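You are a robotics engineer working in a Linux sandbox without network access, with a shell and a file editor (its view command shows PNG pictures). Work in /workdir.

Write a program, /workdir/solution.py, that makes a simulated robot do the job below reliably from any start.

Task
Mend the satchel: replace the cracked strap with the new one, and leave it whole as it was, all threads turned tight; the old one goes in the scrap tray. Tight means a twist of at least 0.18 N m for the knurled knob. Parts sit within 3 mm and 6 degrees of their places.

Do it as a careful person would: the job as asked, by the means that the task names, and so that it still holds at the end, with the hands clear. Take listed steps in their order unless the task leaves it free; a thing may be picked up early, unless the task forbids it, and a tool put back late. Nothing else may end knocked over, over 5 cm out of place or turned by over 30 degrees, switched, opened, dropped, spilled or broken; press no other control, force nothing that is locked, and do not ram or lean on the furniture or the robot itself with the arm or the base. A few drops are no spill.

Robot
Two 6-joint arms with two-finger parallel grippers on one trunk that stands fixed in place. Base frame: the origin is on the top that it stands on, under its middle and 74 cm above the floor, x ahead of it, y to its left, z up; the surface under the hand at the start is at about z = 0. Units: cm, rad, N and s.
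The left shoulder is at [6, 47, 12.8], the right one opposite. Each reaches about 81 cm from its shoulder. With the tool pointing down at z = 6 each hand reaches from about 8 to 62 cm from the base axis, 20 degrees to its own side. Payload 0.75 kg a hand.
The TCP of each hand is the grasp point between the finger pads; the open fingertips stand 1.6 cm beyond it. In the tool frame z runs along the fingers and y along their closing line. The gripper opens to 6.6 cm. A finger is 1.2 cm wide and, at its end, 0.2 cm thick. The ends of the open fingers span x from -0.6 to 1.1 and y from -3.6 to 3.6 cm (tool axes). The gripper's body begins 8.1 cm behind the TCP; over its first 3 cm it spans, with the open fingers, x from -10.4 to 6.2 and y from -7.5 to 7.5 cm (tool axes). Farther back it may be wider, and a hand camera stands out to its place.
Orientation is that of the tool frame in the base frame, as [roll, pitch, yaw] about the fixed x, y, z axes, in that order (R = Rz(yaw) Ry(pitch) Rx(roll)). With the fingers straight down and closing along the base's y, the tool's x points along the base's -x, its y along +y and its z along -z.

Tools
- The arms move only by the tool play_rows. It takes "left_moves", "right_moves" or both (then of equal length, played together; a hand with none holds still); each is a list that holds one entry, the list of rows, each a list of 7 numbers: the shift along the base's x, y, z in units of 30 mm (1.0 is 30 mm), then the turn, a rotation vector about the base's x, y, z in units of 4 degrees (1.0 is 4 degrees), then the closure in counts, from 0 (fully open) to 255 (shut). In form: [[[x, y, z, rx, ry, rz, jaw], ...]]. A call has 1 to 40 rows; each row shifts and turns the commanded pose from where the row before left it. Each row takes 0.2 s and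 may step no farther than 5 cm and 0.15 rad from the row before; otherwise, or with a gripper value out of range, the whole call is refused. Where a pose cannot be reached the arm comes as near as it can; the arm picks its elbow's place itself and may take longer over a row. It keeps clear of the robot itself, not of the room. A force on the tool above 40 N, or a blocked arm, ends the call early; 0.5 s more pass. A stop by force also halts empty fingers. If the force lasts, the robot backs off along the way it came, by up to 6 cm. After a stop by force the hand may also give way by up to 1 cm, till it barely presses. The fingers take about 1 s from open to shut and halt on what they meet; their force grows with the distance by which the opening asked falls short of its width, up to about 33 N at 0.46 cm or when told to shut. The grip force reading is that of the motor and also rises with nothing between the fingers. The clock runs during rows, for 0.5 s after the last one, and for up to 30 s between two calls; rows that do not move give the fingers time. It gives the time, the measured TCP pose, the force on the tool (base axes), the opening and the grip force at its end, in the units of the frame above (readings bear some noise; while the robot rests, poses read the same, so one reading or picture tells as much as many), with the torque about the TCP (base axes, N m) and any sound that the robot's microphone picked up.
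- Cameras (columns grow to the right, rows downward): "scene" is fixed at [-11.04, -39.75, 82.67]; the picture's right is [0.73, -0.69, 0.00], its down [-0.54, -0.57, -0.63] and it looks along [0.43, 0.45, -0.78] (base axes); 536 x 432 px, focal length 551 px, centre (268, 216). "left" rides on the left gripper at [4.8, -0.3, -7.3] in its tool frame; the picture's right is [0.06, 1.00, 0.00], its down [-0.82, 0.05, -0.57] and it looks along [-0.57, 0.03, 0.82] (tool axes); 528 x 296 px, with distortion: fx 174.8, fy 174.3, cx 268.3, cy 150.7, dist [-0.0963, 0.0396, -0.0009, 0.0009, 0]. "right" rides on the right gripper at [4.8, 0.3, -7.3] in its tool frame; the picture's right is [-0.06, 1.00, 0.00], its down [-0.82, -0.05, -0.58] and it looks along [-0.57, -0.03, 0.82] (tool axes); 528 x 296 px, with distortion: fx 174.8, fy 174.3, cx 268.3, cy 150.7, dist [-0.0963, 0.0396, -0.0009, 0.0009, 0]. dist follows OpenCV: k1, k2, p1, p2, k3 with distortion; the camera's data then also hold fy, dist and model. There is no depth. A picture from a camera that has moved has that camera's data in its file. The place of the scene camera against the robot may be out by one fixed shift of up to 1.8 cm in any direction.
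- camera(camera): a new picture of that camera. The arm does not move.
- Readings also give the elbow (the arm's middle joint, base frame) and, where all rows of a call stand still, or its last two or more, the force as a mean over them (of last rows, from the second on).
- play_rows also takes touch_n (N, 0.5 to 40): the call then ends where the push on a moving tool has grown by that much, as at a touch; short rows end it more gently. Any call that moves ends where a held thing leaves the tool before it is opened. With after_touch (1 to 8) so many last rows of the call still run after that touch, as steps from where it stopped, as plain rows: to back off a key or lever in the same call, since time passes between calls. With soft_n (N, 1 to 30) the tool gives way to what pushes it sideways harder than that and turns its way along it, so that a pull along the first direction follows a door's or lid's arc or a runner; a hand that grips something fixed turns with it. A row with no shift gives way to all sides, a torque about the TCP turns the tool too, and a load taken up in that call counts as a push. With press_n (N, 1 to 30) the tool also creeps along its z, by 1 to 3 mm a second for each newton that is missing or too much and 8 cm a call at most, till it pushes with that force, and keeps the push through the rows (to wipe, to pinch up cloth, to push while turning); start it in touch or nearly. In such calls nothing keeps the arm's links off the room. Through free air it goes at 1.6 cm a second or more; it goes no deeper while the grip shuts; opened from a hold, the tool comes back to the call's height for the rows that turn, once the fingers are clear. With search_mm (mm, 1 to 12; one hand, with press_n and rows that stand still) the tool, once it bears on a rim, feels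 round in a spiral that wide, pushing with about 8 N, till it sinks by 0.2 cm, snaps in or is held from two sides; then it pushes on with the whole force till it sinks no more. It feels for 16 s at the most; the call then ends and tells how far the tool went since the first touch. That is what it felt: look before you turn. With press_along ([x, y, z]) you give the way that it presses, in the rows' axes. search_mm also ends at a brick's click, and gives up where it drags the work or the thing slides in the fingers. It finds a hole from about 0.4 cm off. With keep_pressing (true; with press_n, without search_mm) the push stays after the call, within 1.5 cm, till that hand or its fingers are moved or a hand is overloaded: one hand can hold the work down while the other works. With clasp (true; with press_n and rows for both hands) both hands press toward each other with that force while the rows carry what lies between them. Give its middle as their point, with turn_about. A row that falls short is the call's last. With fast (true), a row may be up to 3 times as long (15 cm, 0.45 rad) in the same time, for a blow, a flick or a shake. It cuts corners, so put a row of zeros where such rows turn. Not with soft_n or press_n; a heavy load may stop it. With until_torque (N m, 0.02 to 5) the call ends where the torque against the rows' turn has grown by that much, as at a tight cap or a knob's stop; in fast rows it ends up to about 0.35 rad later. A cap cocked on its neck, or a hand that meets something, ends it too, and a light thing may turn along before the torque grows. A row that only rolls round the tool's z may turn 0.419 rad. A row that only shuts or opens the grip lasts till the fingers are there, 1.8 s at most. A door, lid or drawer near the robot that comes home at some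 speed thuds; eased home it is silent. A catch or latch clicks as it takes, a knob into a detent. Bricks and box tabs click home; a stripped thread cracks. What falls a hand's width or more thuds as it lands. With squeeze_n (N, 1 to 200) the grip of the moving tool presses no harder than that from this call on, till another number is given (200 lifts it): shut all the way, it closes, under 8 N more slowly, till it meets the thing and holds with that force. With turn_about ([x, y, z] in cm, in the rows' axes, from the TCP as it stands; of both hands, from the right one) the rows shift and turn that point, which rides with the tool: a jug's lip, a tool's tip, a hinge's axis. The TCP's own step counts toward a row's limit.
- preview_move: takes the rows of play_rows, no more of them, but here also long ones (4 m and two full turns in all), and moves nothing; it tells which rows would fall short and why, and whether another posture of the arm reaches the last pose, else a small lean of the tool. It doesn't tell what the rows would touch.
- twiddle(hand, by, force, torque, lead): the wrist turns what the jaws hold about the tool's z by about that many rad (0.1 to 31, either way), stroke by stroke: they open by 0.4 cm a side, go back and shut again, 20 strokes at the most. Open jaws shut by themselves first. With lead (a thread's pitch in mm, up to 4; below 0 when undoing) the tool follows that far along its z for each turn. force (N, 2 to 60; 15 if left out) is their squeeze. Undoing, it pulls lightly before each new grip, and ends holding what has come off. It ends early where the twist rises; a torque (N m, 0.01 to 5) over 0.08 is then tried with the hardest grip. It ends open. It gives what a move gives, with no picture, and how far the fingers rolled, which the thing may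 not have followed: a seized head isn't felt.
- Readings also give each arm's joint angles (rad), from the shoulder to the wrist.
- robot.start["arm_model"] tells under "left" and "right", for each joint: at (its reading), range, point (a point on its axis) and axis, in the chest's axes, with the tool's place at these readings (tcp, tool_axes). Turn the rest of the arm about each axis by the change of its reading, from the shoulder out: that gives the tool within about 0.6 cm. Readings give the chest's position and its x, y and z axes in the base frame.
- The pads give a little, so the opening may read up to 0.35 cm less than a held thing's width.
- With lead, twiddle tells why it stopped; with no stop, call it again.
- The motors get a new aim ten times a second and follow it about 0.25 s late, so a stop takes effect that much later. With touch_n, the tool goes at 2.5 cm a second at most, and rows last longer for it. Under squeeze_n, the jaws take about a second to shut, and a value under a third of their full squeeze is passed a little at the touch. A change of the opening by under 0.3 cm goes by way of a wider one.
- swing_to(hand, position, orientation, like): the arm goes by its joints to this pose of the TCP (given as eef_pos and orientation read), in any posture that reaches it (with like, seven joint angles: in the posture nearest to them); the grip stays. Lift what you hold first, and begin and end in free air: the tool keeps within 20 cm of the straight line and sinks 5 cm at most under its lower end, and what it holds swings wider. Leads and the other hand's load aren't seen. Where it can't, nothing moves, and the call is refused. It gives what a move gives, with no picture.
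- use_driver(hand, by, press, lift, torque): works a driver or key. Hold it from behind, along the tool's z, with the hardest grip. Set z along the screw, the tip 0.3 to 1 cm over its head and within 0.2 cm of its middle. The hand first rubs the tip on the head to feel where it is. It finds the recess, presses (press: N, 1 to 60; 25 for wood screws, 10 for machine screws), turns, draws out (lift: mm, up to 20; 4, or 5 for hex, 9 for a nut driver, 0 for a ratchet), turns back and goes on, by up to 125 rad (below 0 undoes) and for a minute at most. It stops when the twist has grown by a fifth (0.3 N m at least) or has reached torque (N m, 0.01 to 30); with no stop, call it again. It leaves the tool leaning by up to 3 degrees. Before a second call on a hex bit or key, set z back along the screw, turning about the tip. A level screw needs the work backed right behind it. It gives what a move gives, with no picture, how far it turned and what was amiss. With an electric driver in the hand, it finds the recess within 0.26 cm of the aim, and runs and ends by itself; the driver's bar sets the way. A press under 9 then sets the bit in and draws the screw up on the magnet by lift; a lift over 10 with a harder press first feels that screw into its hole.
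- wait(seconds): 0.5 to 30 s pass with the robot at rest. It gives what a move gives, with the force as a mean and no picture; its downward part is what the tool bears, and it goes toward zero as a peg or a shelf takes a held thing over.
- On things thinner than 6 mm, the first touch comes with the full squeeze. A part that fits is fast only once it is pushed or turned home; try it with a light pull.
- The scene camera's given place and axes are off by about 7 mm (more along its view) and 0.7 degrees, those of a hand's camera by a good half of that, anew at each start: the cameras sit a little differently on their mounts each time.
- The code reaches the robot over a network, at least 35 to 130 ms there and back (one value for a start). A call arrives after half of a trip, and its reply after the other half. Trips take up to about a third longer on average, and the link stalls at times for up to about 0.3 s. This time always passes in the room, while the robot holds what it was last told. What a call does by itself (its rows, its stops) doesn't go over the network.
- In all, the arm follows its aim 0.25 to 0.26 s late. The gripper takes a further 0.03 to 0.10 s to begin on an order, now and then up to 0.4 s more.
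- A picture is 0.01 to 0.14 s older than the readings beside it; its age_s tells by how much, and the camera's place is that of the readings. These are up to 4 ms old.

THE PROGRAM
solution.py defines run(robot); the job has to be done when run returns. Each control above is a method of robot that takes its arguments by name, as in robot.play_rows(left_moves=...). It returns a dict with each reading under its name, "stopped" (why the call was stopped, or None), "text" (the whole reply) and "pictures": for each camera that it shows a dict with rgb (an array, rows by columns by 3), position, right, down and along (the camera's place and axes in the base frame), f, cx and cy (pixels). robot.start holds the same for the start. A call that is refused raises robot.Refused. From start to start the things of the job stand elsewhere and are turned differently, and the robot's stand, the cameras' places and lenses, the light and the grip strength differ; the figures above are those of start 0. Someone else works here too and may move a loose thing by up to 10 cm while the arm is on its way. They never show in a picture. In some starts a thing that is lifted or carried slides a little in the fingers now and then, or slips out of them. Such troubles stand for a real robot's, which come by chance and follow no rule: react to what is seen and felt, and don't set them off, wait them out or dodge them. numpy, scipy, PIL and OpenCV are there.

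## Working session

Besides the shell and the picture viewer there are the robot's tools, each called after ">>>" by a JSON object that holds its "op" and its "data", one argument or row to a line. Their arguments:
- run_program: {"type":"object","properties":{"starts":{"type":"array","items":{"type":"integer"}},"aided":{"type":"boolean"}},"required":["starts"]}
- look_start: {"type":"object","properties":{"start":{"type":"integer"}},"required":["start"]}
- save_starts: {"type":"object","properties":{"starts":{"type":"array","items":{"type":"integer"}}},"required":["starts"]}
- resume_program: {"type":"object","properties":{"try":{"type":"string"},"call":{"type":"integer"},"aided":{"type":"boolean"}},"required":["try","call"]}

Start 0 reads:
time_s: 0.0
left_eef_pos: [30.33, 18.22, 27.04]
left_orientation: [3.126, -0.012, 3.138]
left_contact_force: [0.0, -0.3, 0.4]
left_wrist_torque: [0.01, 0.01, -0.02]
left_grip_width: 6.6
left_grip_force: 0.1
left_joint angles: [0.869, 0.084, 0.0, 1.323, 0.0, 1.754, 0.864]
left_elbow: [11.51, 40.51, 42.19]
right_eef_pos: [27.61, -8.07, 27.48]
right_orientation: [-3.124, -0.009, -3.134]
right_contact_force: [1.1, -0.2, -0.7]
right_wrist_torque: [0.0, 0.01, -0.01]
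right_grip_width: 6.6
right_grip_force: 0.1
right_joint angles: [1.065, 0.363, 0.0, 0.913, 0.0, 1.885, 1.056]
right_elbow: [13.91, -32.81, 38.7]
chest position: [-0.0, 0.01, 12.83]
chest axes: [[1.0, 0.0, 0.0], [0.0, 1.0, 0.0], [0.0, 0.0, 1.0]]
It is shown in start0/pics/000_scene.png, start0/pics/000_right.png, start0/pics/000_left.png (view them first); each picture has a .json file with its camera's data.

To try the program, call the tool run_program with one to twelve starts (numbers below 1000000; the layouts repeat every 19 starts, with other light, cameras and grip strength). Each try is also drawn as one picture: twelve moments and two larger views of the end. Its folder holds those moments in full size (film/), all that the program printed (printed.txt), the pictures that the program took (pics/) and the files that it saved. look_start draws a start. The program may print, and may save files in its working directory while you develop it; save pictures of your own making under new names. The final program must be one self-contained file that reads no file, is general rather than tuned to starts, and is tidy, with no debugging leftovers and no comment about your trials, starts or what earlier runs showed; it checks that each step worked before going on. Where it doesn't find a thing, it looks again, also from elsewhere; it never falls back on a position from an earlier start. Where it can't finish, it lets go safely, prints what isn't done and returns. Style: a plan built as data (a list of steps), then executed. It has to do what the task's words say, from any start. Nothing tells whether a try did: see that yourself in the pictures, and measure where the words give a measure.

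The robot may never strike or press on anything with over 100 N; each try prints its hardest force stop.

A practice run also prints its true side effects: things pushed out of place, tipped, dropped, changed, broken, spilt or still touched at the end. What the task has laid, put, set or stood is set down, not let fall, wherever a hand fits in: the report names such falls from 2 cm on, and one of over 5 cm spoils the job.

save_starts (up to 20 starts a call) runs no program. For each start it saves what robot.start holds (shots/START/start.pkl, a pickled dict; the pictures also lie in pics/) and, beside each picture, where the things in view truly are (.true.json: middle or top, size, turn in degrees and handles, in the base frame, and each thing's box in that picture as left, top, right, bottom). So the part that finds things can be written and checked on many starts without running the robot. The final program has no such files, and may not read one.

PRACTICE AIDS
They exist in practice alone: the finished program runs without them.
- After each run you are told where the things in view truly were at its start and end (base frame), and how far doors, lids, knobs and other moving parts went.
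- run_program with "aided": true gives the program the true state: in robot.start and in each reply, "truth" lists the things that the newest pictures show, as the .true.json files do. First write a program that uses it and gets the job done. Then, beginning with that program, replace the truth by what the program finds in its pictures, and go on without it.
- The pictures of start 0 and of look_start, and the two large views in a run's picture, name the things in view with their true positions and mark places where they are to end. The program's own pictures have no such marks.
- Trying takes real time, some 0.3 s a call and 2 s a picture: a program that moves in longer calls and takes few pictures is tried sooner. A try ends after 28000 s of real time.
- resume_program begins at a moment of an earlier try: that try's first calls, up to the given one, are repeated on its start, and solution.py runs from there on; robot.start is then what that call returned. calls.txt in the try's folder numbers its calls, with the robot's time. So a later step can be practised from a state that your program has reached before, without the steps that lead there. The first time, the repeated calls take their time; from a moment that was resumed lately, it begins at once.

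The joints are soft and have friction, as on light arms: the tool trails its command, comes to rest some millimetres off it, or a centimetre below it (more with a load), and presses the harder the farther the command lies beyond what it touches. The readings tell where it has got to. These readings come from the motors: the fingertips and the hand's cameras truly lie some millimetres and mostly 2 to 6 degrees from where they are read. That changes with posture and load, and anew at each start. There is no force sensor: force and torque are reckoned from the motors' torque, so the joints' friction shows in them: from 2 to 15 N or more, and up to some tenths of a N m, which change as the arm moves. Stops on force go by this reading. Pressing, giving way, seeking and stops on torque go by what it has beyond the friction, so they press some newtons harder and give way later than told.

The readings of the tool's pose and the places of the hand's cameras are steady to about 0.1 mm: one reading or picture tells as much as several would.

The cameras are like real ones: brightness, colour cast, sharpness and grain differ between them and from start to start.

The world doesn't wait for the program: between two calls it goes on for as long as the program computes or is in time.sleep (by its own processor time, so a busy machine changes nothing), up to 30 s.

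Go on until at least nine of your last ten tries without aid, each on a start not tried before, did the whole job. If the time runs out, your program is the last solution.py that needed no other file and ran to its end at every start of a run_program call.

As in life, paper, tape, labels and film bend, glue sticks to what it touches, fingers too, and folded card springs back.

```bash
cd /workdir; ls -laR . | head -50; cat start0/pics/*.json; nproc; free -g; python3 -V; pip list 2>/dev/null
```

```text
.:
total 16
drwxr-xr-x  4 agent agent 4096 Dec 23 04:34 .
drwxr-xr-x 22 root  root  4096 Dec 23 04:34 ..
drwxr-xr-x  2 agent agent 4096 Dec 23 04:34 pics
drwxr-xr-x  3 agent agent 4096 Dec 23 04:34 start0

./pics:
total 8
drwxr-xr-x 2 agent agent 4096 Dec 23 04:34 .
drwxr-xr-x 4 agent agent 4096 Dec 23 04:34 ..

./start0:
total 12
drwxr-xr-x 3 agent agent 4096 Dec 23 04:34 .
drwxr-xr-x 4 agent agent 4096 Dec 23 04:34 ..
drwxr-xr-x 2 agent agent 4096 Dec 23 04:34 pics

./start0/pics:
total 848
drwxr-xr-x 2 agent agent   4096 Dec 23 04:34 .
drwxr-xr-x 3 agent agent   4096 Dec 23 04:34 ..
-rw-r--r-- 1 agent agent    273 Jan  1  1970 000_left.json
-rw-r--r-- 1 agent agent 235424 Jan  1  1970 000_left.png
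-rw-r--r-- 1 agent agent    276 Jan  1  1970 000_right.json
-rw-r--r-- 1 agent agent 224182 Jan  1  1970 000_right.png
-rw-r--r-- 1 agent agent    195 Jan  1  1970 000_scene.json
-rw-r--r-- 1 agent agent 381449 Jan  1  1970 000_scene.png
{"position": [25.61, 17.71, 34.48], "right": [-0.0565, 0.9982, 0.0171], "down": [0.8241, 0.0371, 0.5652], "along": [0.5635, 0.046, -0.8248], "f": 174.8, "cx": 268.3, "cy": 150.7, "fy": 174.3, "dist": [-0.0963, 0.0396, -0.0009, 0.0009, 0], "model": "radial", "age_s": 0.039}{"position": [22.92, -7.76, 34.83], "right": [0.0519, 0.9985, -0.0165], "down": [0.8219, -0.0334, 0.5687], "along": [0.5673, -0.0431, -0.8224], "f": 174.8, "cx": 268.3, "cy": 150.7, "fy": 174.3, "dist": [-0.0963, 0.0396, -0.0009, 0.0009, 0], "model": "radial", "age_s": 0.042}{"position": [-11.04, -39.75, 82.67], "right": [0.7258, -0.6879, 0.0], "down": [-0.5365, -0.566, -0.626], "along": [0.4307, 0.4543, -0.7798], "f": 551.1, "cx": 268.0, "cy": 216.0, "age_s": 0.031}2
               total        used        free      shared  buff/cache   available
Mem:               3           0           3           0           0           3
Swap:              0           0           0
Python 3.13.15
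```

View /workdir/start0/pics/000_scene.png

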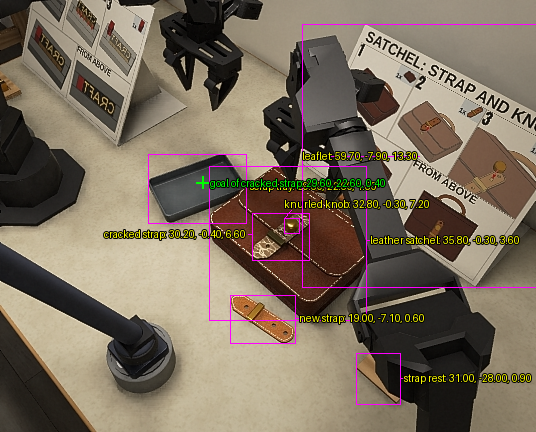

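View /workdir/start0/pics/000_right.png

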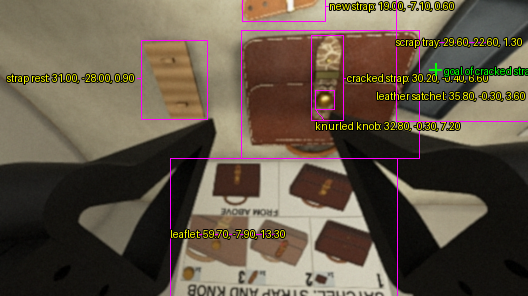

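View /workdir/start0/pics/000_left.png

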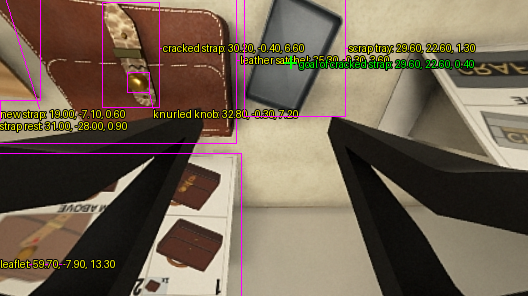

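>>> {"op": "save_starts", "data": {
  "starts": [0,1,2,3,4,5,6,7,8,9,10,11,12,13,14,15,16,17,18]
}}

```text
shots/0: start.pkl, pics/000_scene.true.json, pics/000_right.true.json, pics/000_left.true.json
shots/1: start.pkl, pics/000_scene.true.json, pics/000_right.true.json, pics/000_left.true.json
shots/2: start.pkl, pics/000_scene.true.json, pics/000_right.true.json, pics/000_left.true.json
shots/3: start.pkl, pics/000_scene.true.json, pics/000_right.true.json, pics/000_left.true.json
shots/4: start.pkl, pics/000_scene.true.json, pics/000_right.true.json, pics/000_left.true.json
shots/5: start.pkl, pics/000_scene.true.json, pics/000_right.true.json, pics/000_left.true.json
shots/6: start.pkl, pics/000_scene.true.json, pics/000_right.true.json, pics/000_left.true.json
shots/7: start.pkl, pics/000_scene.true.json, pics/000_right.true.json, pics/000_left.true.json
shots/8: start.pkl, pics/000_scene.true.json, pics/000_right.true.json, pics/000_left.true.json
shots/9: start.pkl, pics/000_scene.true.json, pics/000_right.true.json, pics/000_left.true.json
shots/10: start.pkl, pics/000_scene.true.json, pics/000_right.true.json, pics/000_left.true.json
shots/11: start.pkl, pics/000_scene.true.json, pics/000_right.true.json, pics/000_left.true.json
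shots/12: start.pkl, pics/000_scene.true.json, pics/000_right.true.json, pics/000_left.true.json
shots/13: start.pkl, pics/000_scene.true.json, pics/000_right.true.json, pics/000_left.true.json
shots/14: start.pkl, pics/000_scene.true.json, pics/000_right.true.json, pics/000_left.true.json
shots/15: start.pkl, pics/000_scene.true.json, pics/000_right.true.json, pics/000_left.true.json
shots/16: start.pkl, pics/000_scene.true.json, pics/000_right.true.json, pics/000_left.true.json
shots/17: start.pkl, pics/000_scene.true.json, pics/000_right.true.json, pics/000_left.true.json
shots/18: start.pkl, pics/000_scene.true.json, pics/000_right.true.json, pics/000_left.true.json
```

>>> {"op": "look_start", "data": {
  "start": 1
}}

```text
time_s: 0.0
left_eef_pos: [34.4, 7.92, 23.23]
left_orientation: [3.124, -0.014, 3.135]
left_contact_force: [0.0, -0.7, 0.2]
left_wrist_torque: [-0.03, 0.02, 0.02]
left_grip_width: 6.6
left_grip_force: 0.0
left_joint angles: [0.942, 0.497, 0.0, 0.843, 0.0, 1.824, 0.935]
left_elbow: [17.49, 31.22, 36.31]
right_eef_pos: [34.62, -32.32, 30.68]
right_orientation: [-3.133, -0.017, 3.141]
right_contact_force: [-1.2, 0.7, 0.8]
right_wrist_torque: [0.03, 0.0, -0.02]
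right_grip_width: 6.6
right_grip_force: 0.2
right_joint angles: [0.475, -0.08, 0.0, 1.401, 0.0, 1.843, 0.473]
right_elbow: [9.1, -45.41, 43.18]
chest position: [0.0, 0.0, 12.8]
chest axes: [[1.0, -0.0002, 0.0], [0.0002, 1.0, 0.0], [0.0, 0.0, 1.0]]
pictures: runs/002_start1/pics/000_scene.png, runs/002_start1/pics/000_right.png, runs/002_start1/pics/000_left.png
```

```bash
cd /workdir; cat shots/0/pics/000_scene.true.json; echo; python3 -c "
import pickle
s=pickle.load(open('shots/0/start.pkl','rb'))
for k,v in s.items():
    if k!='pictures': print(k, ':', v)
print(s['pictures']['left'].keys())
import numpy, scipy, cv2, PIL
print(numpy.__version__, scipy.__version__, cv2.__version__)
"; ls shots/0/pics; python3 -c "import matplotlib" 
```

```text
{"time_s": 0.0, "things": [{"name": "leather satchel", "centre": [35.8, -0.3, 3.6], "size": [26.2, 24.2, 7.2], "yaw": -89.0, "tilt": 0, "foot_top_z": [0.0, 7.2], "box": [209, 166, 366, 320]}, {"name": "new strap", "centre": [19.0, -7.1, 0.6], "size": [3.7, 12.8, 1.2], "yaw": -171.0, "tilt": 0, "foot_top_z": [0.0, 1.2], "box": [230, 295, 295, 343]}, {"name": "knurled knob", "centre": [32.8, -0.3, 7.2], "size": [2.6, 2.6, 1.6], "yaw": -89.0, "tilt": 0, "foot_top_z": [6.4, 8.0], "box": [284, 218, 299, 233]}, {"name": "cracked strap", "centre": [30.2, -0.4, 6.6], "size": [3.7, 12.8, 1.2], "yaw": -89.0, "tilt": 0, "foot_top_z": [6.0, 7.2], "box": [252, 213, 309, 260]}, {"name": "scrap tray", "top": [29.6, 22.6, 0.4], "size": [10.4, 16.4], "yaw": -107.0}, {"name": "scrap tray", "centre": [29.6, 22.6, 1.3], "size": [11.0, 17.0, 2.5], "yaw": -107.0, "tilt": 0, "foot_top_z": [0.0, 2.5], "box": [148, 154, 246, 223]}, {"name": "strap rest", "centre": [31.0, -28.0, 0.9], "size": [8.0, 15.0, 1.7], "yaw": -90.0, "tilt": 0, "foot_top_z": [0.0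, 1.7], "box": [356, 353, 400, 404]}, {"name": "leaflet", "centre": [59.7, -7.9, 13.3], "size": [42.0, 19.3, 26.5], "yaw": -90.0, "tilt": 0, "foot_top_z": [0.0, 26.5], "box": [302, 24, 536, 287]}]}
stopped : None
text : time_s: 0.0
left_eef_pos: [30.33, 18.22, 27.04]
left_orientation: [3.126, -0.012, 3.138]
left_contact_force: [0.0, -0.3, 0.4]
left_wrist_torque: [0.01, 0.01, -0.02]
left_grip_width: 6.6
left_grip_force: 0.1
left_joint angles: [0.869, 0.084, 0.0, 1.323, 0.0, 1.754, 0.864]
left_elbow: [11.51, 40.51, 42.19]
right_eef_pos: [27.61, -8.07, 27.48]
right_orientation: [-3.124, -0.009, -3.134]
right_contact_force: [1.1, -0.2, -0.7]
right_wrist_torque: [0.0, 0.01, -0.01]
right_grip_width: 6.6
right_grip_force: 0.1
right_joint angles: [1.065, 0.363, 0.0, 0.913, 0.0, 1.885, 1.056]
right_elbow: [13.91, -32.81, 38.7]
chest position: [-0.0, 0.01, 12.83]
chest axes: [[1.0, 0.0, 0.0], [0.0, 1.0, 0.0], [0.0, 0.0, 1.0]]
time_s : 0.0
left_eef_pos : [30.33, 18.22, 27.04]
left_orientation : [3.126, -0.012, 3.138]
left_contact_force : [0.0, -0.3, 0.4]
left_wrist_torque : [0.01, 0.01, -0.02]
left_grip_width : 6.6
left_grip_force : 0.1
left_joint angles : [0.869, 0.084, 0.0, 1.323, 0.0, 1.754, 0.864]
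left_elbow : [11.51, 40.51, 42.19]
right_eef_pos : [27.61, -8.07, 27.48]
right_orientation : [-3.124, -0.009, -3.134]
right_contact_force : [1.1, -0.2, -0.7]
right_wrist_torque : [0.0, 0.01, -0.01]
right_grip_width : 6.6
right_grip_force : 0.1
right_joint angles : [1.065, 0.363, 0.0, 0.913, 0.0, 1.885, 1.056]
right_elbow : [13.91, -32.81, 38.7]
chest position : [-0.0, 0.01, 12.83]
chest axes : [[1.0, 0.0, 0.0], [0.0, 1.0, 0.0], [0.0, 0.0, 1.0]]
arm_model : {'left': {'at': [0.869, 0.08465, 0.0, 1.32383, 0.00052, 1.75388, 0.86394], 'range': [[-3.05433, 3.05433], [-1.81514, 1.22173], [0.0, 0.0], [0.03491, 3.10669], [-3.05433, 3.05433], [-1.8326, 2.19911], [-3.05433, 3.05433]], 'point': [[6.0, 47.0, -4.8], [6.0, 47.0, 0.0], [6.0, 47.0, 0.0], [11.47, 40.53, 29.39], [24.21, 25.46, 32.63], [30.58, 17.93, 34.25], [30.44, 18.09, 23.77]], 'axis': [[0.0, 0.0, -1.0], [0.7636, 0.6456, 0.0], [0.0, 0.0, 0.0], [0.7636, 0.6456, 0.0], [-0.6371, 0.7536, -0.1617], [0.7637, 0.6456, -0.0006], [0.0138, -0.0154, 0.9998]], 'slides': [False, False, False, False, False, False, False], 'tcp': [30.31, 18.23, 14.27], 'tool_axes': [[-0.9999, 0.0043, 0.0131], [0.0045, 0.9999, 0.0153], [-0.013, 0.0154, -0.9998]]}, 'right': {'at': [1.0643, 0.36285, 0.0, 0.91316, -0.00017, 1.88513, 1.05662], 'range': [[-3.05433, 3.05433], [-1.81514, 1.22173], [0.0, 0.0], [0.03491, 3.10669], [-3.05433, 3.05433], [-1.8326, 2.19911], [-3.05433, 3.05433]], 'point': [[6.0, -47.0, -4.8], [6.0, -47.0, 0.0], [6.0, -47.0, 0.0], [13.87, -32.82, 25.94], [23.15, -16.09, 31.75], [27.79, -7.72, 34.66], [27.69, -7.9, 24.18]], 'axis': [[0.0, 0.0, 1.0], [-0.8745, 0.4851, 0.0], [0.0, 0.0, 0.0], [-0.8745, 0.4851, 0.0], [0.4642, 0.8367, 0.2906], [-0.8744, 0.4851, -0.0002], [-0.0093, -0.0171, -0.9998]], 'slides': [False, False, False, False,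 False, False, False], 'tcp': [27.61, -8.06, 14.68], 'tool_axes': [[-0.9999, -0.0067, 0.0086], [-0.0069, 0.9998, -0.017], [-0.0085, -0.0171, -0.9998]]}}
dict_keys(['position', 'right', 'down', 'along', 'f', 'cx', 'cy', 'fy', 'dist', 'model', 'age_s', 'rgb'])
2.3.5 1.16.1 4.12.0
000_left.json
000_left.png
000_left.true.json
000_right.json
000_right.png
000_right.true.json
000_scene.json
000_scene.png
000_scene.true.jsonTraceback (most recent call last):
  File "<string>", line 1, in <module>
    import matplotlib
ModuleNotFoundError: No module named 'matplotlib'
```

View /workdir/runs/002_start1/pics/000_scene.png

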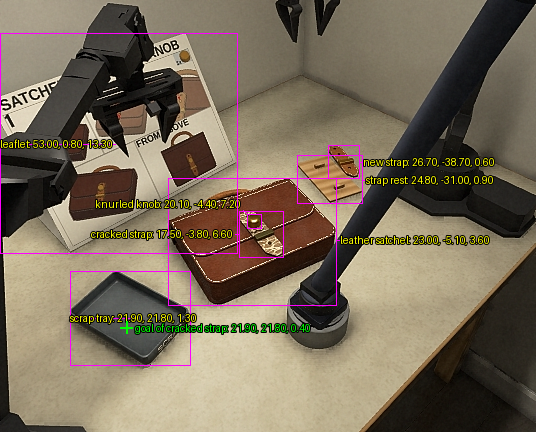

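```bash
cd /workdir; mkdir -p my; cat > my/overview.py <<'E'
import json, pickle, numpy as np, cv2
for s in range(19):
    st=pickle.load(open(f'shots/{s}/start.pkl','rb'))
    T={}
    for c in ['scene','left','right']:
        for t in json.load(open(f'shots/{s}/pics/000_{c}.true.json'))['things']:
            if 'centre' in t: T[t['name']]=t
    print(s, 'cam',np.round(st['pictures']['scene']['position']), round(st['pictures']['scene']['f']), st['pictures']['scene']['rgb'].shape, 'L',st['left_eef_pos'],'R',st['right_eef_pos'])
    for n,t in sorted(T.items()): print('    ',n,t['centre'],t['size'],t['yaw'],t['tilt'])
ims=[cv2.resize(cv2.imread(f'shots/{s}/pics/000_scene.png'),(536,432)) for s in range(19)]
ims.append(ims[0]*0)
for i,im in enumerate(ims): cv2.putText(im,str(i),(5,25),0,1,(0,255,0),2)
for k in range(0,20,6):
    b=(ims+[ims[0]*0]*6)[k:k+6]
    cv2.imwrite(f'my/ov{k//6}.png',np.vstack([np.hstack(b[:3]),np.hstack(b[3:])]))
E
python3 my/overview.py
```

```text
0 cam [-11. -40.  83.] 551 (432, 536, 3) L [30.33, 18.22, 27.04] R [27.61, -8.07, 27.48]
     cracked strap [30.2, -0.4, 6.6] [3.7, 12.8, 1.2] -89.0 0
     knurled knob [32.8, -0.3, 7.2] [2.6, 2.6, 1.6] -89.0 0
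     leaflet [59.7, -7.9, 13.3] [42.0, 19.3, 26.5] -90.0 0
     leather satchel [35.8, -0.3, 3.6] [26.2, 24.2, 7.2] -89.0 0
     new strap [19.0, -7.1, 0.6] [3.7, 12.8, 1.2] -171.0 0
     scrap tray [29.6, 22.6, 1.3] [11.0, 17.0, 2.5] -107.0 0
     strap rest [31.0, -28.0, 0.9] [8.0, 15.0, 1.7] -90.0 0
1 cam [-31.  40.  69.] 507 (432, 536, 3) L [34.4, 7.92, 23.23] R [34.62, -32.32, 30.68]
     cracked strap [17.5, -3.8, 6.6] [3.7, 12.8, 1.2] -104.0 0
     knurled knob [20.1, -4.4, 7.2] [2.6, 2.6, 1.6] -104.0 0
     leaflet [53.0, 0.8, 13.3] [42.0, 19.3, 26.5] -90.0 0
     leather satchel [23.0, -5.1, 3.6] [26.2, 24.2, 7.2] -104.0 0
     new strap [26.7, -38.7, 0.6] [3.7, 12.8, 1.2] -115.0 0
     scrap tray [21.9, 21.8, 1.3] [11.0, 17.0, 2.5] -75.0 0
     strap rest [24.8, -31.0, 0.9] [8.0, 15.0, 1.7] -108.0 0
2 cam [-32.  98. 131.] 594 (432, 536, 3) L [32.75, 13.37, 27.66] R [32.72, -13.05, 26.51]
     cracked strap [22.0, -0.6, 6.6] [3.7, 12.8, 1.2] -72.0 0
     knurled knob [24.5, 0.1, 7.2] [2.6, 2.6, 1.6] -72.0 0
     leaflet [54.9, 6.4, 13.3] [42.0, 19.3, 26.5] -89.0 0
     leather satchel [27.3, 1.1, 3.6] [26.2, 24.2, 7.2] -72.0 0
     new strap [29.6, -24.7, 1.1] [3.7, 12.8, 1.2] 144.0 8
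     scrap tray [24.3, 28.1, 1.3] [11.0, 17.0, 2.5] -76.0 0
     strap rest [19.9, -22.7, 0.9] [8.0, 15.0, 1.7] -99.0 0
3 cam [-19.  57. 116.] 594 (432, 536, 3) L [31.77, 15.47, 23.31] R [33.25, -11.43, 23.31]
     cracked strap [24.6, 2.3, 6.6] [3.7, 12.8, 1.2] -105.0 0
     knurled knob [27.2, 1.7, 7.2] [2.6, 2.6, 1.6] -105.0 0
     leaflet [61.7, 6.8, 13.3] [42.0, 19.3, 26.5] -83.0 0
     leather satchel [30.1, 0.9, 3.6] [26.2, 24.2, 7.2] -105.0 0
     new strap [47.4, -31.2, 1.3] [3.7, 12.8, 1.2] -30.0 7
     scrap tray [37.4, 26.6, 1.3] [11.0, 17.0, 2.5] -94.0 0
     strap rest [40.3, -26.4, 0.9] [8.0, 15.0, 1.7] -91.0 0
4 cam [-45.  99. 114.] 594 (432, 536, 3) L [34.67, 6.19, 23.18] R [28.37, -21.11, 28.84]
     cracked strap [21.5, -6.2, 6.6] [3.7, 12.8, 1.2] -75.0 0
     knurled knob [24.1, -5.5, 7.2] [2.6, 2.6, 1.6] -75.0 0
     leaflet [57.8, 3.1, 13.3] [42.0, 19.3, 26.5] -85.0 0
     leather satchel [26.9, -4.7, 3.6] [26.2, 24.2, 7.2] -75.0 0
     new strap [36.1, -35.0, 1.4] [3.7, 12.8, 1.2] 96.0 0
     scrap tray [32.6, 19.2, 1.3] [11.0, 17.0, 2.5] -97.0 0
     strap rest [31.9, -31.2, 0.9] [8.0, 15.0, 1.7] -94.0 0
5 cam [-19.  48.  69.] 485 (432, 536, 3) L [32.13, 14.68, 26.15] R [31.75, -15.34, 23.33]
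     cracked strap [24.1, -1.6, 6.6] [3.7, 12.8, 1.2] -86.0 0
     knurled knob [26.7, -1.4, 7.2] [2.6, 2.6, 1.6] -86.0 0
     leaflet [53.9, -5.2, 13.3] [42.0, 19.3, 26.5] -90.0 0
     leather satchel [29.7, -1.2, 3.6] [26.2, 24.2, 7.2] -86.0 0
     new strap [22.3, -29.0, 1.4] [3.7, 12.8, 1.2] 18.0 0
     scrap tray [20.7, 24.0, 1.3] [11.0, 17.0, 2.5] -91.0 0
     strap rest [29.1, -27.1, 0.9] [8.0, 15.0, 1.7] -73.0 0
6 cam [23. 71. 59.] 523 (432, 536, 3) L [30.55, 17.75, 23.36] R [33.51, -10.73, 23.25]
     cracked strap [24.3, 2.1, 6.6] [3.7, 12.8, 1.2] -104.0 0
     knurled knob [26.9, 1.5, 7.2] [2.6, 2.6, 1.6] -104.0 0
     leaflet [61.8, 2.5, 13.3] [42.0, 19.3, 26.5] -96.0 0
     leather satchel [29.8, 0.8, 3.6] [26.2, 24.2, 7.2] -104.0 0
     new strap [28.6, -26.5, 1.7] [3.7, 12.8, 1.2] -15.0 10
     scrap tray [35.5, 28.9, 1.3] [11.0, 17.0, 2.5] -88.0 0
     strap rest [34.8, -21.9, 0.9] [8.0, 15.0, 1.7] -94.0 0
7 cam [ 14.  14. 100.] 402 (432, 536, 3) L [34.88, 5.05, 23.17] R [29.09, -20.14, 30.32]
     cracked strap [23.3, -6.4, 6.6] [3.7, 12.8, 1.2] -95.0 0
     knurled knob [25.9, -6.6, 7.2] [2.6, 2.6, 1.6] -95.0 0
     leaflet [63.5, -14.3, 13.3] [42.0, 19.3, 26.5] -95.0 0
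     leather satchel [28.9, -6.9, 3.6] [26.2, 24.2, 7.2] -95.0 0
     new strap [43.6, -29.5, 1.7] [3.7, 12.8, 1.2] -46.0 12
     scrap tray [26.9, 21.8, 1.3] [11.0, 17.0, 2.5] -87.0 0
     strap rest [36.7, -31.4, 0.9] [8.0, 15.0, 1.7] -78.0 0
8 cam [-7. 30. 78.] 594 (432, 536, 3) L [34.9, 5.04, 23.15] R [39.5, -47.0, 22.57]
     cracked strap [28.0, -7.6, 6.6] [3.7, 12.8, 1.2] -90.0 0
     knurled knob [30.6, -7.6, 7.2] [2.6, 2.6, 1.6] -90.0 0
     leaflet [59.8, -18.8, 13.3] [42.0, 19.3, 26.5] -85.0 0
     leather satchel [33.6, -7.6, 3.6] [26.2, 24.2, 7.2] -90.0 0
     new strap [39.6, -34.0, 1.4] [3.7, 12.8, 1.2] 91.0 0
     scrap tray [38.9, 15.0, 1.3] [11.0, 17.0, 2.5] -88.0 0
     strap rest [37.8, -37.6, 0.9] [8.0, 15.0, 1.7] -99.0 0
9 cam [-13.  54.  71.] 572 (432, 536, 3) L [34.29, 8.23, 23.21] R [32.24, -14.25, 23.32]
     cracked strap [20.8, -2.0, 6.6] [3.7, 12.8, 1.2] -107.0 0
     knurled knob [23.3, -2.8, 7.2] [2.6, 2.6, 1.6] -107.0 0
     leaflet [53.9, -2.4, 13.3] [42.0, 19.3, 26.5] -89.0 0
     leather satchel [26.2, -3.7, 3.6] [26.2, 24.2, 7.2] -107.0 0
     new strap [14.4, -23.9, 1.1] [3.7, 12.8, 1.2] 96.0 17
     scrap tray [27.9, 21.5, 1.3] [11.0, 17.0, 2.5] -90.0 0
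     strap rest [17.7, -28.7, 0.9] [8.0, 15.0, 1.7] -83.0 0
10 cam [-48.  71. 143.] 594 (432, 536, 3) L [28.69, 2.18, 23.21] R [34.46, -23.6, 23.47]
     cracked strap [18.2, -6.3, 6.6] [3.7, 12.8, 1.2] -72.0 0
     knurled knob [20.7, -5.5, 7.2] [2.6, 2.6, 1.6] -72.0 0
     leaflet [53.8, 6.2, 13.3] [42.0, 19.3, 26.5] -90.0 0
     leather satchel [23.6, -4.6, 3.6] [26.2, 24.2, 7.2] -72.0 0
     new strap [22.6, -38.0, 0.6] [3.7, 12.8, 1.2] 65.0 0
     scrap tray [21.0, 23.5, 1.3] [11.0, 17.0, 2.5] -124.0 0
     strap rest [17.1, -30.2, 0.9] [8.0, 15.0, 1.7] -72.0 0
11 cam [ 6. 80. 39.] 579 (432, 536, 3) L [32.89, 12.88, 23.27] R [31.81, -15.09, 23.3]
     cracked strap [17.0, -1.7, 6.6] [3.7, 12.8, 1.2] -93.0 0
     knurled knob [19.7, -1.8, 7.2] [2.6, 2.6, 1.6] -93.0 0
     leaflet [51.7, 10.9, 13.3] [42.0, 19.3, 26.5] -90.0 0
     leather satchel [22.7, -1.9, 3.6] [26.2, 24.2, 7.2] -93.0 0
     new strap [28.7, -34.8, 1.0] [3.7, 12.8, 1.2] -151.0 4
     scrap tray [21.4, 28.0, 1.3] [11.0, 17.0, 2.5] -102.0 0
     strap rest [25.4, -26.2, 0.9] [8.0, 15.0, 1.7] -83.0 0
12 cam [-14. -47.  85.] 511 (432, 536, 3) L [33.24, 11.81, 23.25] R [30.64, -17.47, 23.43]
     cracked strap [17.6, 1.7, 6.6] [3.7, 12.8, 1.2] -115.0 0
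     knurled knob [20.0, 0.6, 7.2] [2.6, 2.6, 1.6] -115.0 0
     leaflet [55.9, -9.0, 13.3] [42.0, 19.3, 26.5] -82.0 0
     leather satchel [22.7, -0.7, 3.6] [26.2, 24.2, 7.2] -115.0 0
     new strap [19.9, -33.9, 1.1] [3.7, 12.8, 1.2] 128.0 4
     scrap tray [38.1, 27.1, 1.3] [11.0, 17.0, 2.5] -62.0 0
     strap rest [23.8, -26.2, 0.9] [8.0, 15.0, 1.7] -114.0 0
13 cam [ 1.  7. 98.] 480 (432, 536, 3) L [31.19, 16.81, 28.11] R [31.42, -16.05, 23.37]
     cracked strap [21.2, -0.3, 6.6] [3.7, 12.8, 1.2] -71.0 0
     knurled knob [23.7, 0.6, 7.2] [2.6, 2.6, 1.6] -71.0 0
     leaflet [63.0, -3.9, 13.3] [42.0, 19.3, 26.5] -90.0 0
     leather satchel [26.5, 1.6, 3.6] [26.2, 24.2, 7.2] -71.0 0
     new strap [32.4, -28.2, 1.0] [3.7, 12.8, 1.2] 158.0 14
     scrap tray [32.3, 27.8, 1.3] [11.0, 17.0, 2.5] -67.0 0
     strap rest [23.4, -24.3, 0.9] [8.0, 15.0, 1.7] -100.0 0
14 cam [ -2. -25. 135.] 594 (432, 536, 3) L [32.09, 14.74, 23.33] R [32.45, -13.73, 26.91]
     cracked strap [18.8, -2.3, 6.6] [3.7, 12.8, 1.2] -75.0 0
     knurled knob [21.3, -1.6, 7.2] [2.6, 2.6, 1.6] -75.0 0
     leaflet [60.7, -5.4, 13.3] [42.0, 19.3, 26.5] -84.0 0
     leather satchel [24.2, -0.8, 3.6] [26.2, 24.2, 7.2] -75.0 0
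     new strap [36.5, -32.4, 0.6] [3.7, 12.8, 1.2] -76.0 0
     scrap tray [43.4, 27.5, 1.3] [11.0, 17.0, 2.5] -75.0 0
     strap rest [38.2, -25.5, 0.9] [8.0, 15.0, 1.7] -85.0 0
15 cam [ 6. -9. 98.] 516 (432, 536, 3) L [33.3, 11.67, 23.25] R [32.79, -12.8, 23.27]
     cracked strap [23.1, -2.0, 6.6] [3.7, 12.8, 1.2] -63.0 0
     knurled knob [25.4, -0.8, 7.2] [2.6, 2.6, 1.6] -63.0 0
     leaflet [59.4, -2.6, 13.3] [42.0, 19.3, 26.5] -82.0 0
     leather satchel [28.1, 0.5, 3.6] [26.2, 24.2, 7.2] -63.0 0
     new strap [30.6, -30.9, 0.6] [3.7, 12.8, 1.2] 81.0 0
     scrap tray [38.0, 27.4, 1.3] [11.0, 17.0, 2.5] -95.0 0
     strap rest [36.0, -23.0, 0.9] [8.0, 15.0, 1.7] -90.0 0
16 cam [-15.  69. 104.] 594 (432, 536, 3) L [33.61, 10.81, 23.27] R [31.56, -15.75, 26.18]
     cracked strap [19.4, -1.3, 6.6] [3.7, 12.8, 1.2] -91.0 0
     knurled knob [22.0, -1.4, 7.2] [2.6, 2.6, 1.6] -91.0 0
     leaflet [53.5, 1.2, 13.3] [42.0, 19.3, 26.5] -89.0 0
     leather satchel [25.0, -1.4, 3.6] [26.2, 24.2, 7.2] -91.0 0
     new strap [26.9, -24.9, 1.4] [3.7, 12.8, 1.2] 113.0 0
     scrap tray [16.7, 22.5, 1.3] [11.0, 17.0, 2.5] -97.0 0
     strap rest [21.9, -21.0, 0.9] [8.0, 15.0, 1.7] -90.0 0
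17 cam [ 14. -27.  98.] 507 (432, 536, 3) L [34.6, 7.21, 25.65] R [39.53, -47.06, 24.88]
     cracked strap [27.3, -8.6, 6.6] [3.7, 12.8, 1.2] -86.0 0
     knurled knob [29.9, -8.4, 7.2] [2.6, 2.6, 1.6] -86.0 0
     leaflet [61.2, -0.8, 13.3] [42.0, 19.3, 26.5] -84.0 0
     leather satchel [32.9, -8.2, 3.6] [26.2, 24.2, 7.2] -86.0 0
     new strap [39.2, -36.5, 1.1] [3.7, 12.8, 1.2] -82.0 16
     scrap tray [35.2, 14.5, 1.3] [11.0, 17.0, 2.5] -96.0 0
     strap rest [44.6, -30.2, 0.9] [8.0, 15.0, 1.7] -80.0 0
18 cam [-16.  55. 110.] 594 (432, 536, 3) L [32.22, 14.68, 28.28] R [31.14, -16.55, 23.4]
     cracked strap [30.3, 0.9, 6.6] [3.7, 12.8, 1.2] -103.0 0
     knurled knob [32.9, 0.3, 7.2] [2.6, 2.6, 1.6] -103.0 0
     leaflet [62.7, -3.9, 13.3] [42.0, 19.3, 26.5] -92.0 0
     leather satchel [35.8, -0.4, 3.6] [26.2, 24.2, 7.2] -103.0 0
     new strap [32.5, -32.2, 1.2] [3.7, 12.8, 1.2] 137.0 13
     scrap tray [47.0, 25.8, 1.3] [11.0, 17.0, 2.5] -89.0 0
     strap rest [31.7, -26.6, 0.9] [8.0, 15.0, 1.7] -56.0 0
```

View /workdir/my/ov0.png

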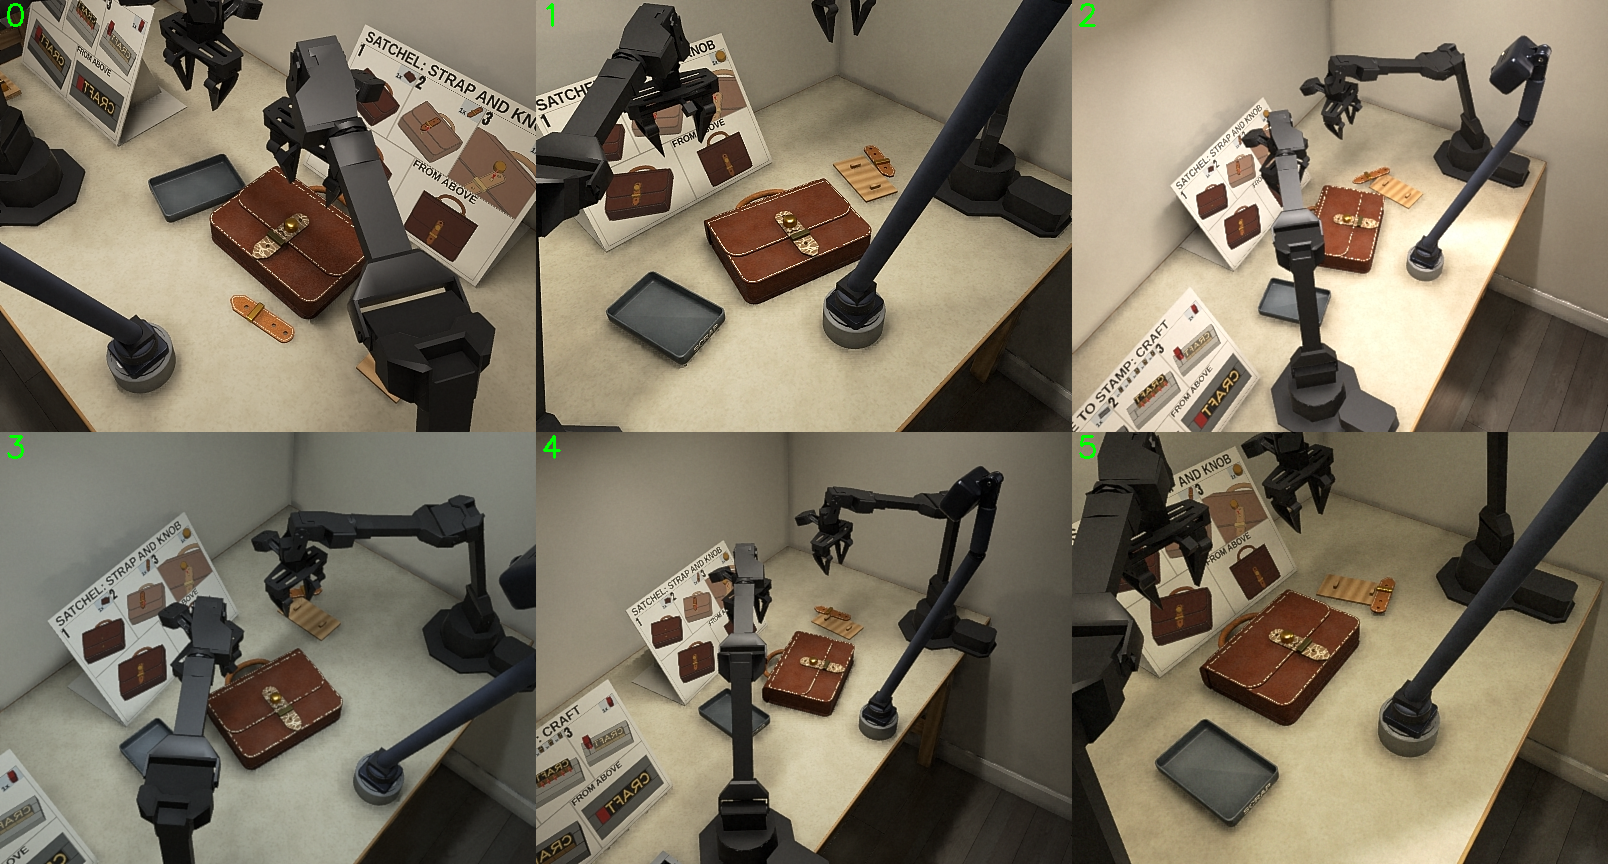

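View /workdir/my/ov1.png

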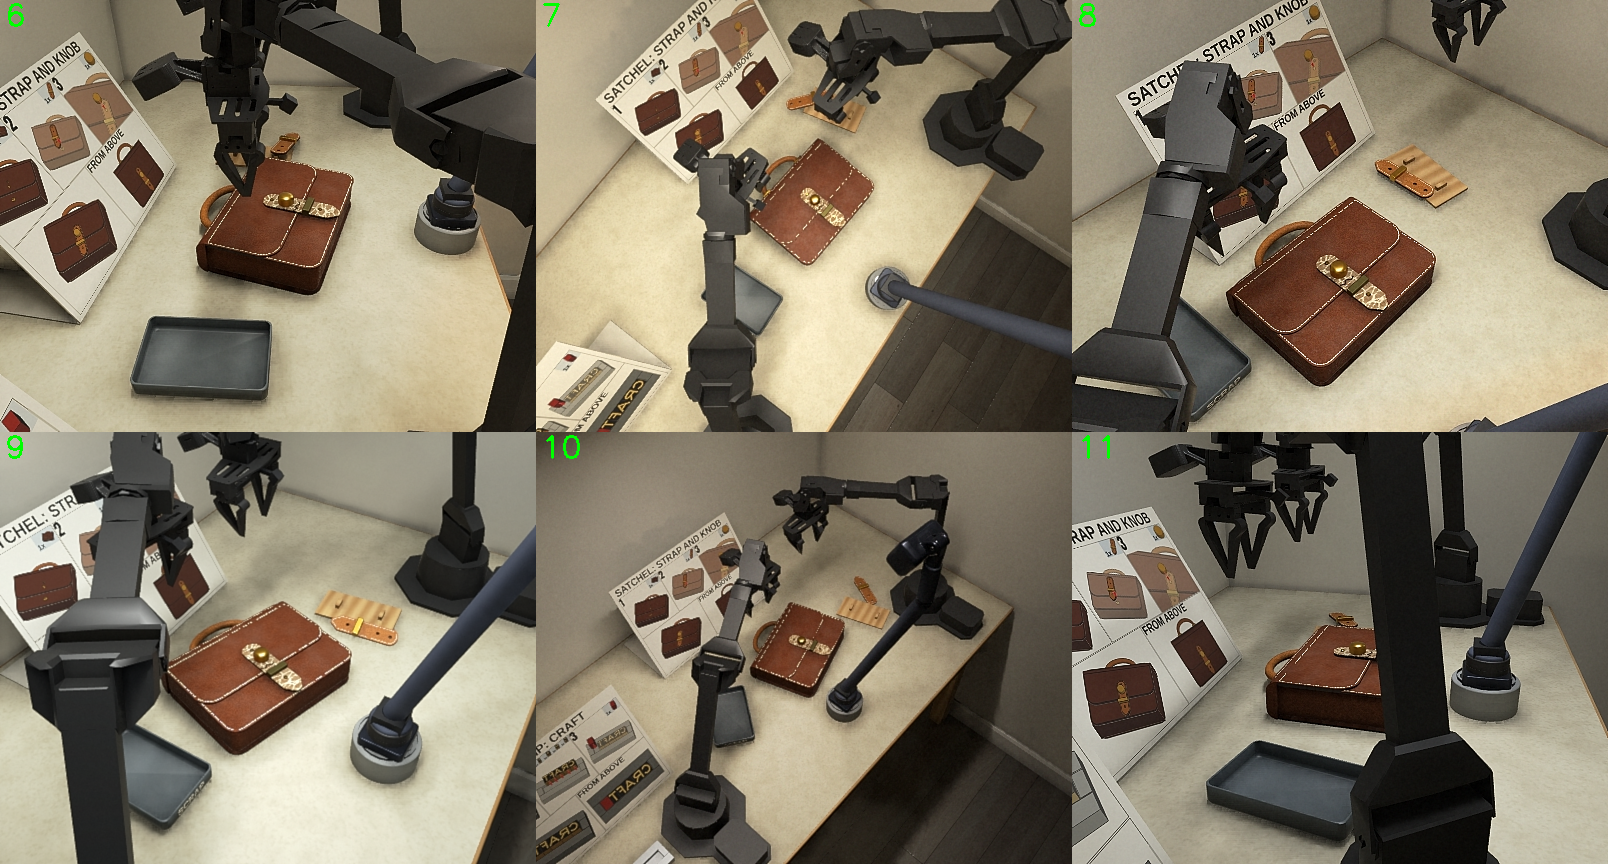

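View /workdir/my/ov2.png

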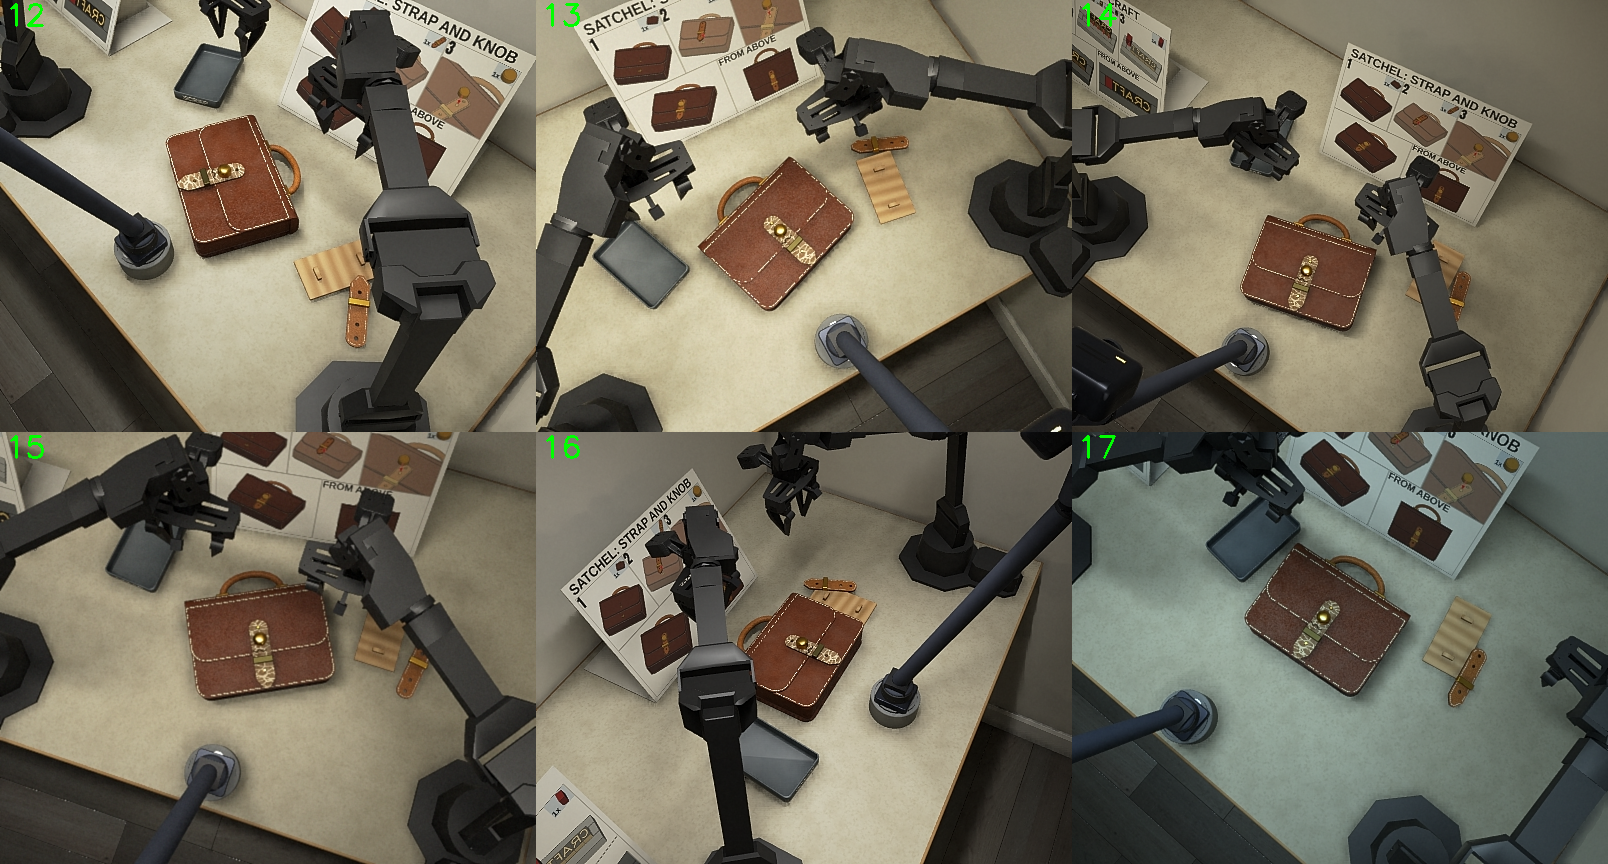

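```bash
cd /workdir; cat > my/base.py <<'E'
import numpy as np, cv2, pickle
from scipy.spatial.transform import Rotation as Rot
DOWN=np.diag([-1.,1,-1])
def Rz(a): return Rot.from_euler('z',a,degrees=True).as_matrix()
def Ry(a): return Rot.from_euler('y',a,degrees=True).as_matrix()
def Rx(a): return Rot.from_euler('x',a,degrees=True).as_matrix()
class Bot:
    def __init__(s,robot):
        s.r=robot; s.last=robot.start; s.jaw={'left':0,'right':0}; s.n=0; s.log=[]
        s.truth={}; s.upd(robot.start)
    def upd(s,r):
        if 'left_eef_pos' in r: s.last=r
        for t in r.get('truth',[]) or []:
            if 'centre' in t: s.truth[t['name']]=t
        return r
    def pose(s,h):
        return np.array(s.last[h+'_eef_pos']), Rot.from_euler('xyz',s.last[h+'_orientation']).as_matrix()
    def rel(s,h,d,w=(0,0,0),step=2.5,n=None,**kw):
        d=np.array(d,float); w=np.array(w,float)
        n=n or int(max(1,np.ceil(np.linalg.norm(d)/step),np.ceil(np.linalg.norm(w)/0.12)))
        row=[*map(float,d/n/3),*map(float,np.degrees(w)/n/4),s.jaw[h]]
        return s.upd(s.r.play_rows(**{h+'_moves':[[row]*n]},**kw))
    def go(s,h,p,R,it=2,**kw):
        for i in range(it):
            p0,R0=s.pose(h)
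            r=s.rel(h,np.array(p)-p0,Rot.from_matrix(R@R0.T).as_rotvec(),**kw)
            p0,R0=s.pose(h)
            print(' go',h,np.round(p,2),'err',np.round(p0-p,2),np.round(np.degrees(Rot.from_matrix(R0@R.T).as_rotvec()),1),r['stopped'],'F',r[h+'_contact_force'],'t',r['time_s'])
        return r
    def grip(s,h,j,**kw):
        s.jaw[h]=j
        r=s.rel(h,(0,0,0),**kw)
        print(' grip',h,j,r[h+'_grip_width'],r[h+'_grip_force'],r['stopped'])
        return r
    def snap(s,c,name):
        r=s.upd(s.r.camera(camera=c))
        pickle.dump((r,s.last),open(f'{name}.pkl','wb'))
        cv2.imwrite(f'{name}.png',r['pictures'][c]['rgb'][...,::-1])
        return r
E
cat > my/e1.py <<'E'
def run(robot):
    b=Bot(robot)
    print(robot.start.keys()); print(robot.start['truth'])
    T=b.truth
    k=np.array(T['knurled knob']['centre'])
    r=b.go('left',[30,30,27],DOWN,it=1)
    print(r.keys()); print(r['text'])
    b.go('right',[40,-16,24],Ry(-25)@DOWN)
    r=b.snap('right','leaf1'); print(r.keys()); print(r['text'])
    b.go('right',[44,-19,22],Ry(-25)@DOWN)
    b.snap('right','leaf2')
    b.go('right',[44,-8,22],Ry(-25)@DOWN)
    b.snap('right','leaf3')
    b.go('right',[44,4,22],Ry(-25)@DOWN)
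    b.snap('right','leaf4')
    b.go('right',k+[0,0,10],DOWN,it=3)
    b.snap('right','k10')
    b.go('right',k+[0,0,4],DOWN,it=3)
    b.snap('right','k4')
    b.go('right',k+[-5,0,3],DOWN,it=3)
    b.snap('right','k5')
    n=np.array(T['new strap']['centre'])
    b.go('right',[n[0],n[1],16],DOWN,it=2)
    b.snap('right','n1')
    b.go('right',[n[0]-2,n[1],6],DOWN,it=2)
    b.snap('right','n2')
    b.go('right',[n[0],n[1],16],DOWN,it=1)
    b.go('right',[31,-28,16],DOWN,it=1)
    b.go('right',[31,-28,7],DOWN,it=2)
    b.snap('right','rest')
E
cat my/base.py my/e1.py > solution.py
```

```text
(no output)
```

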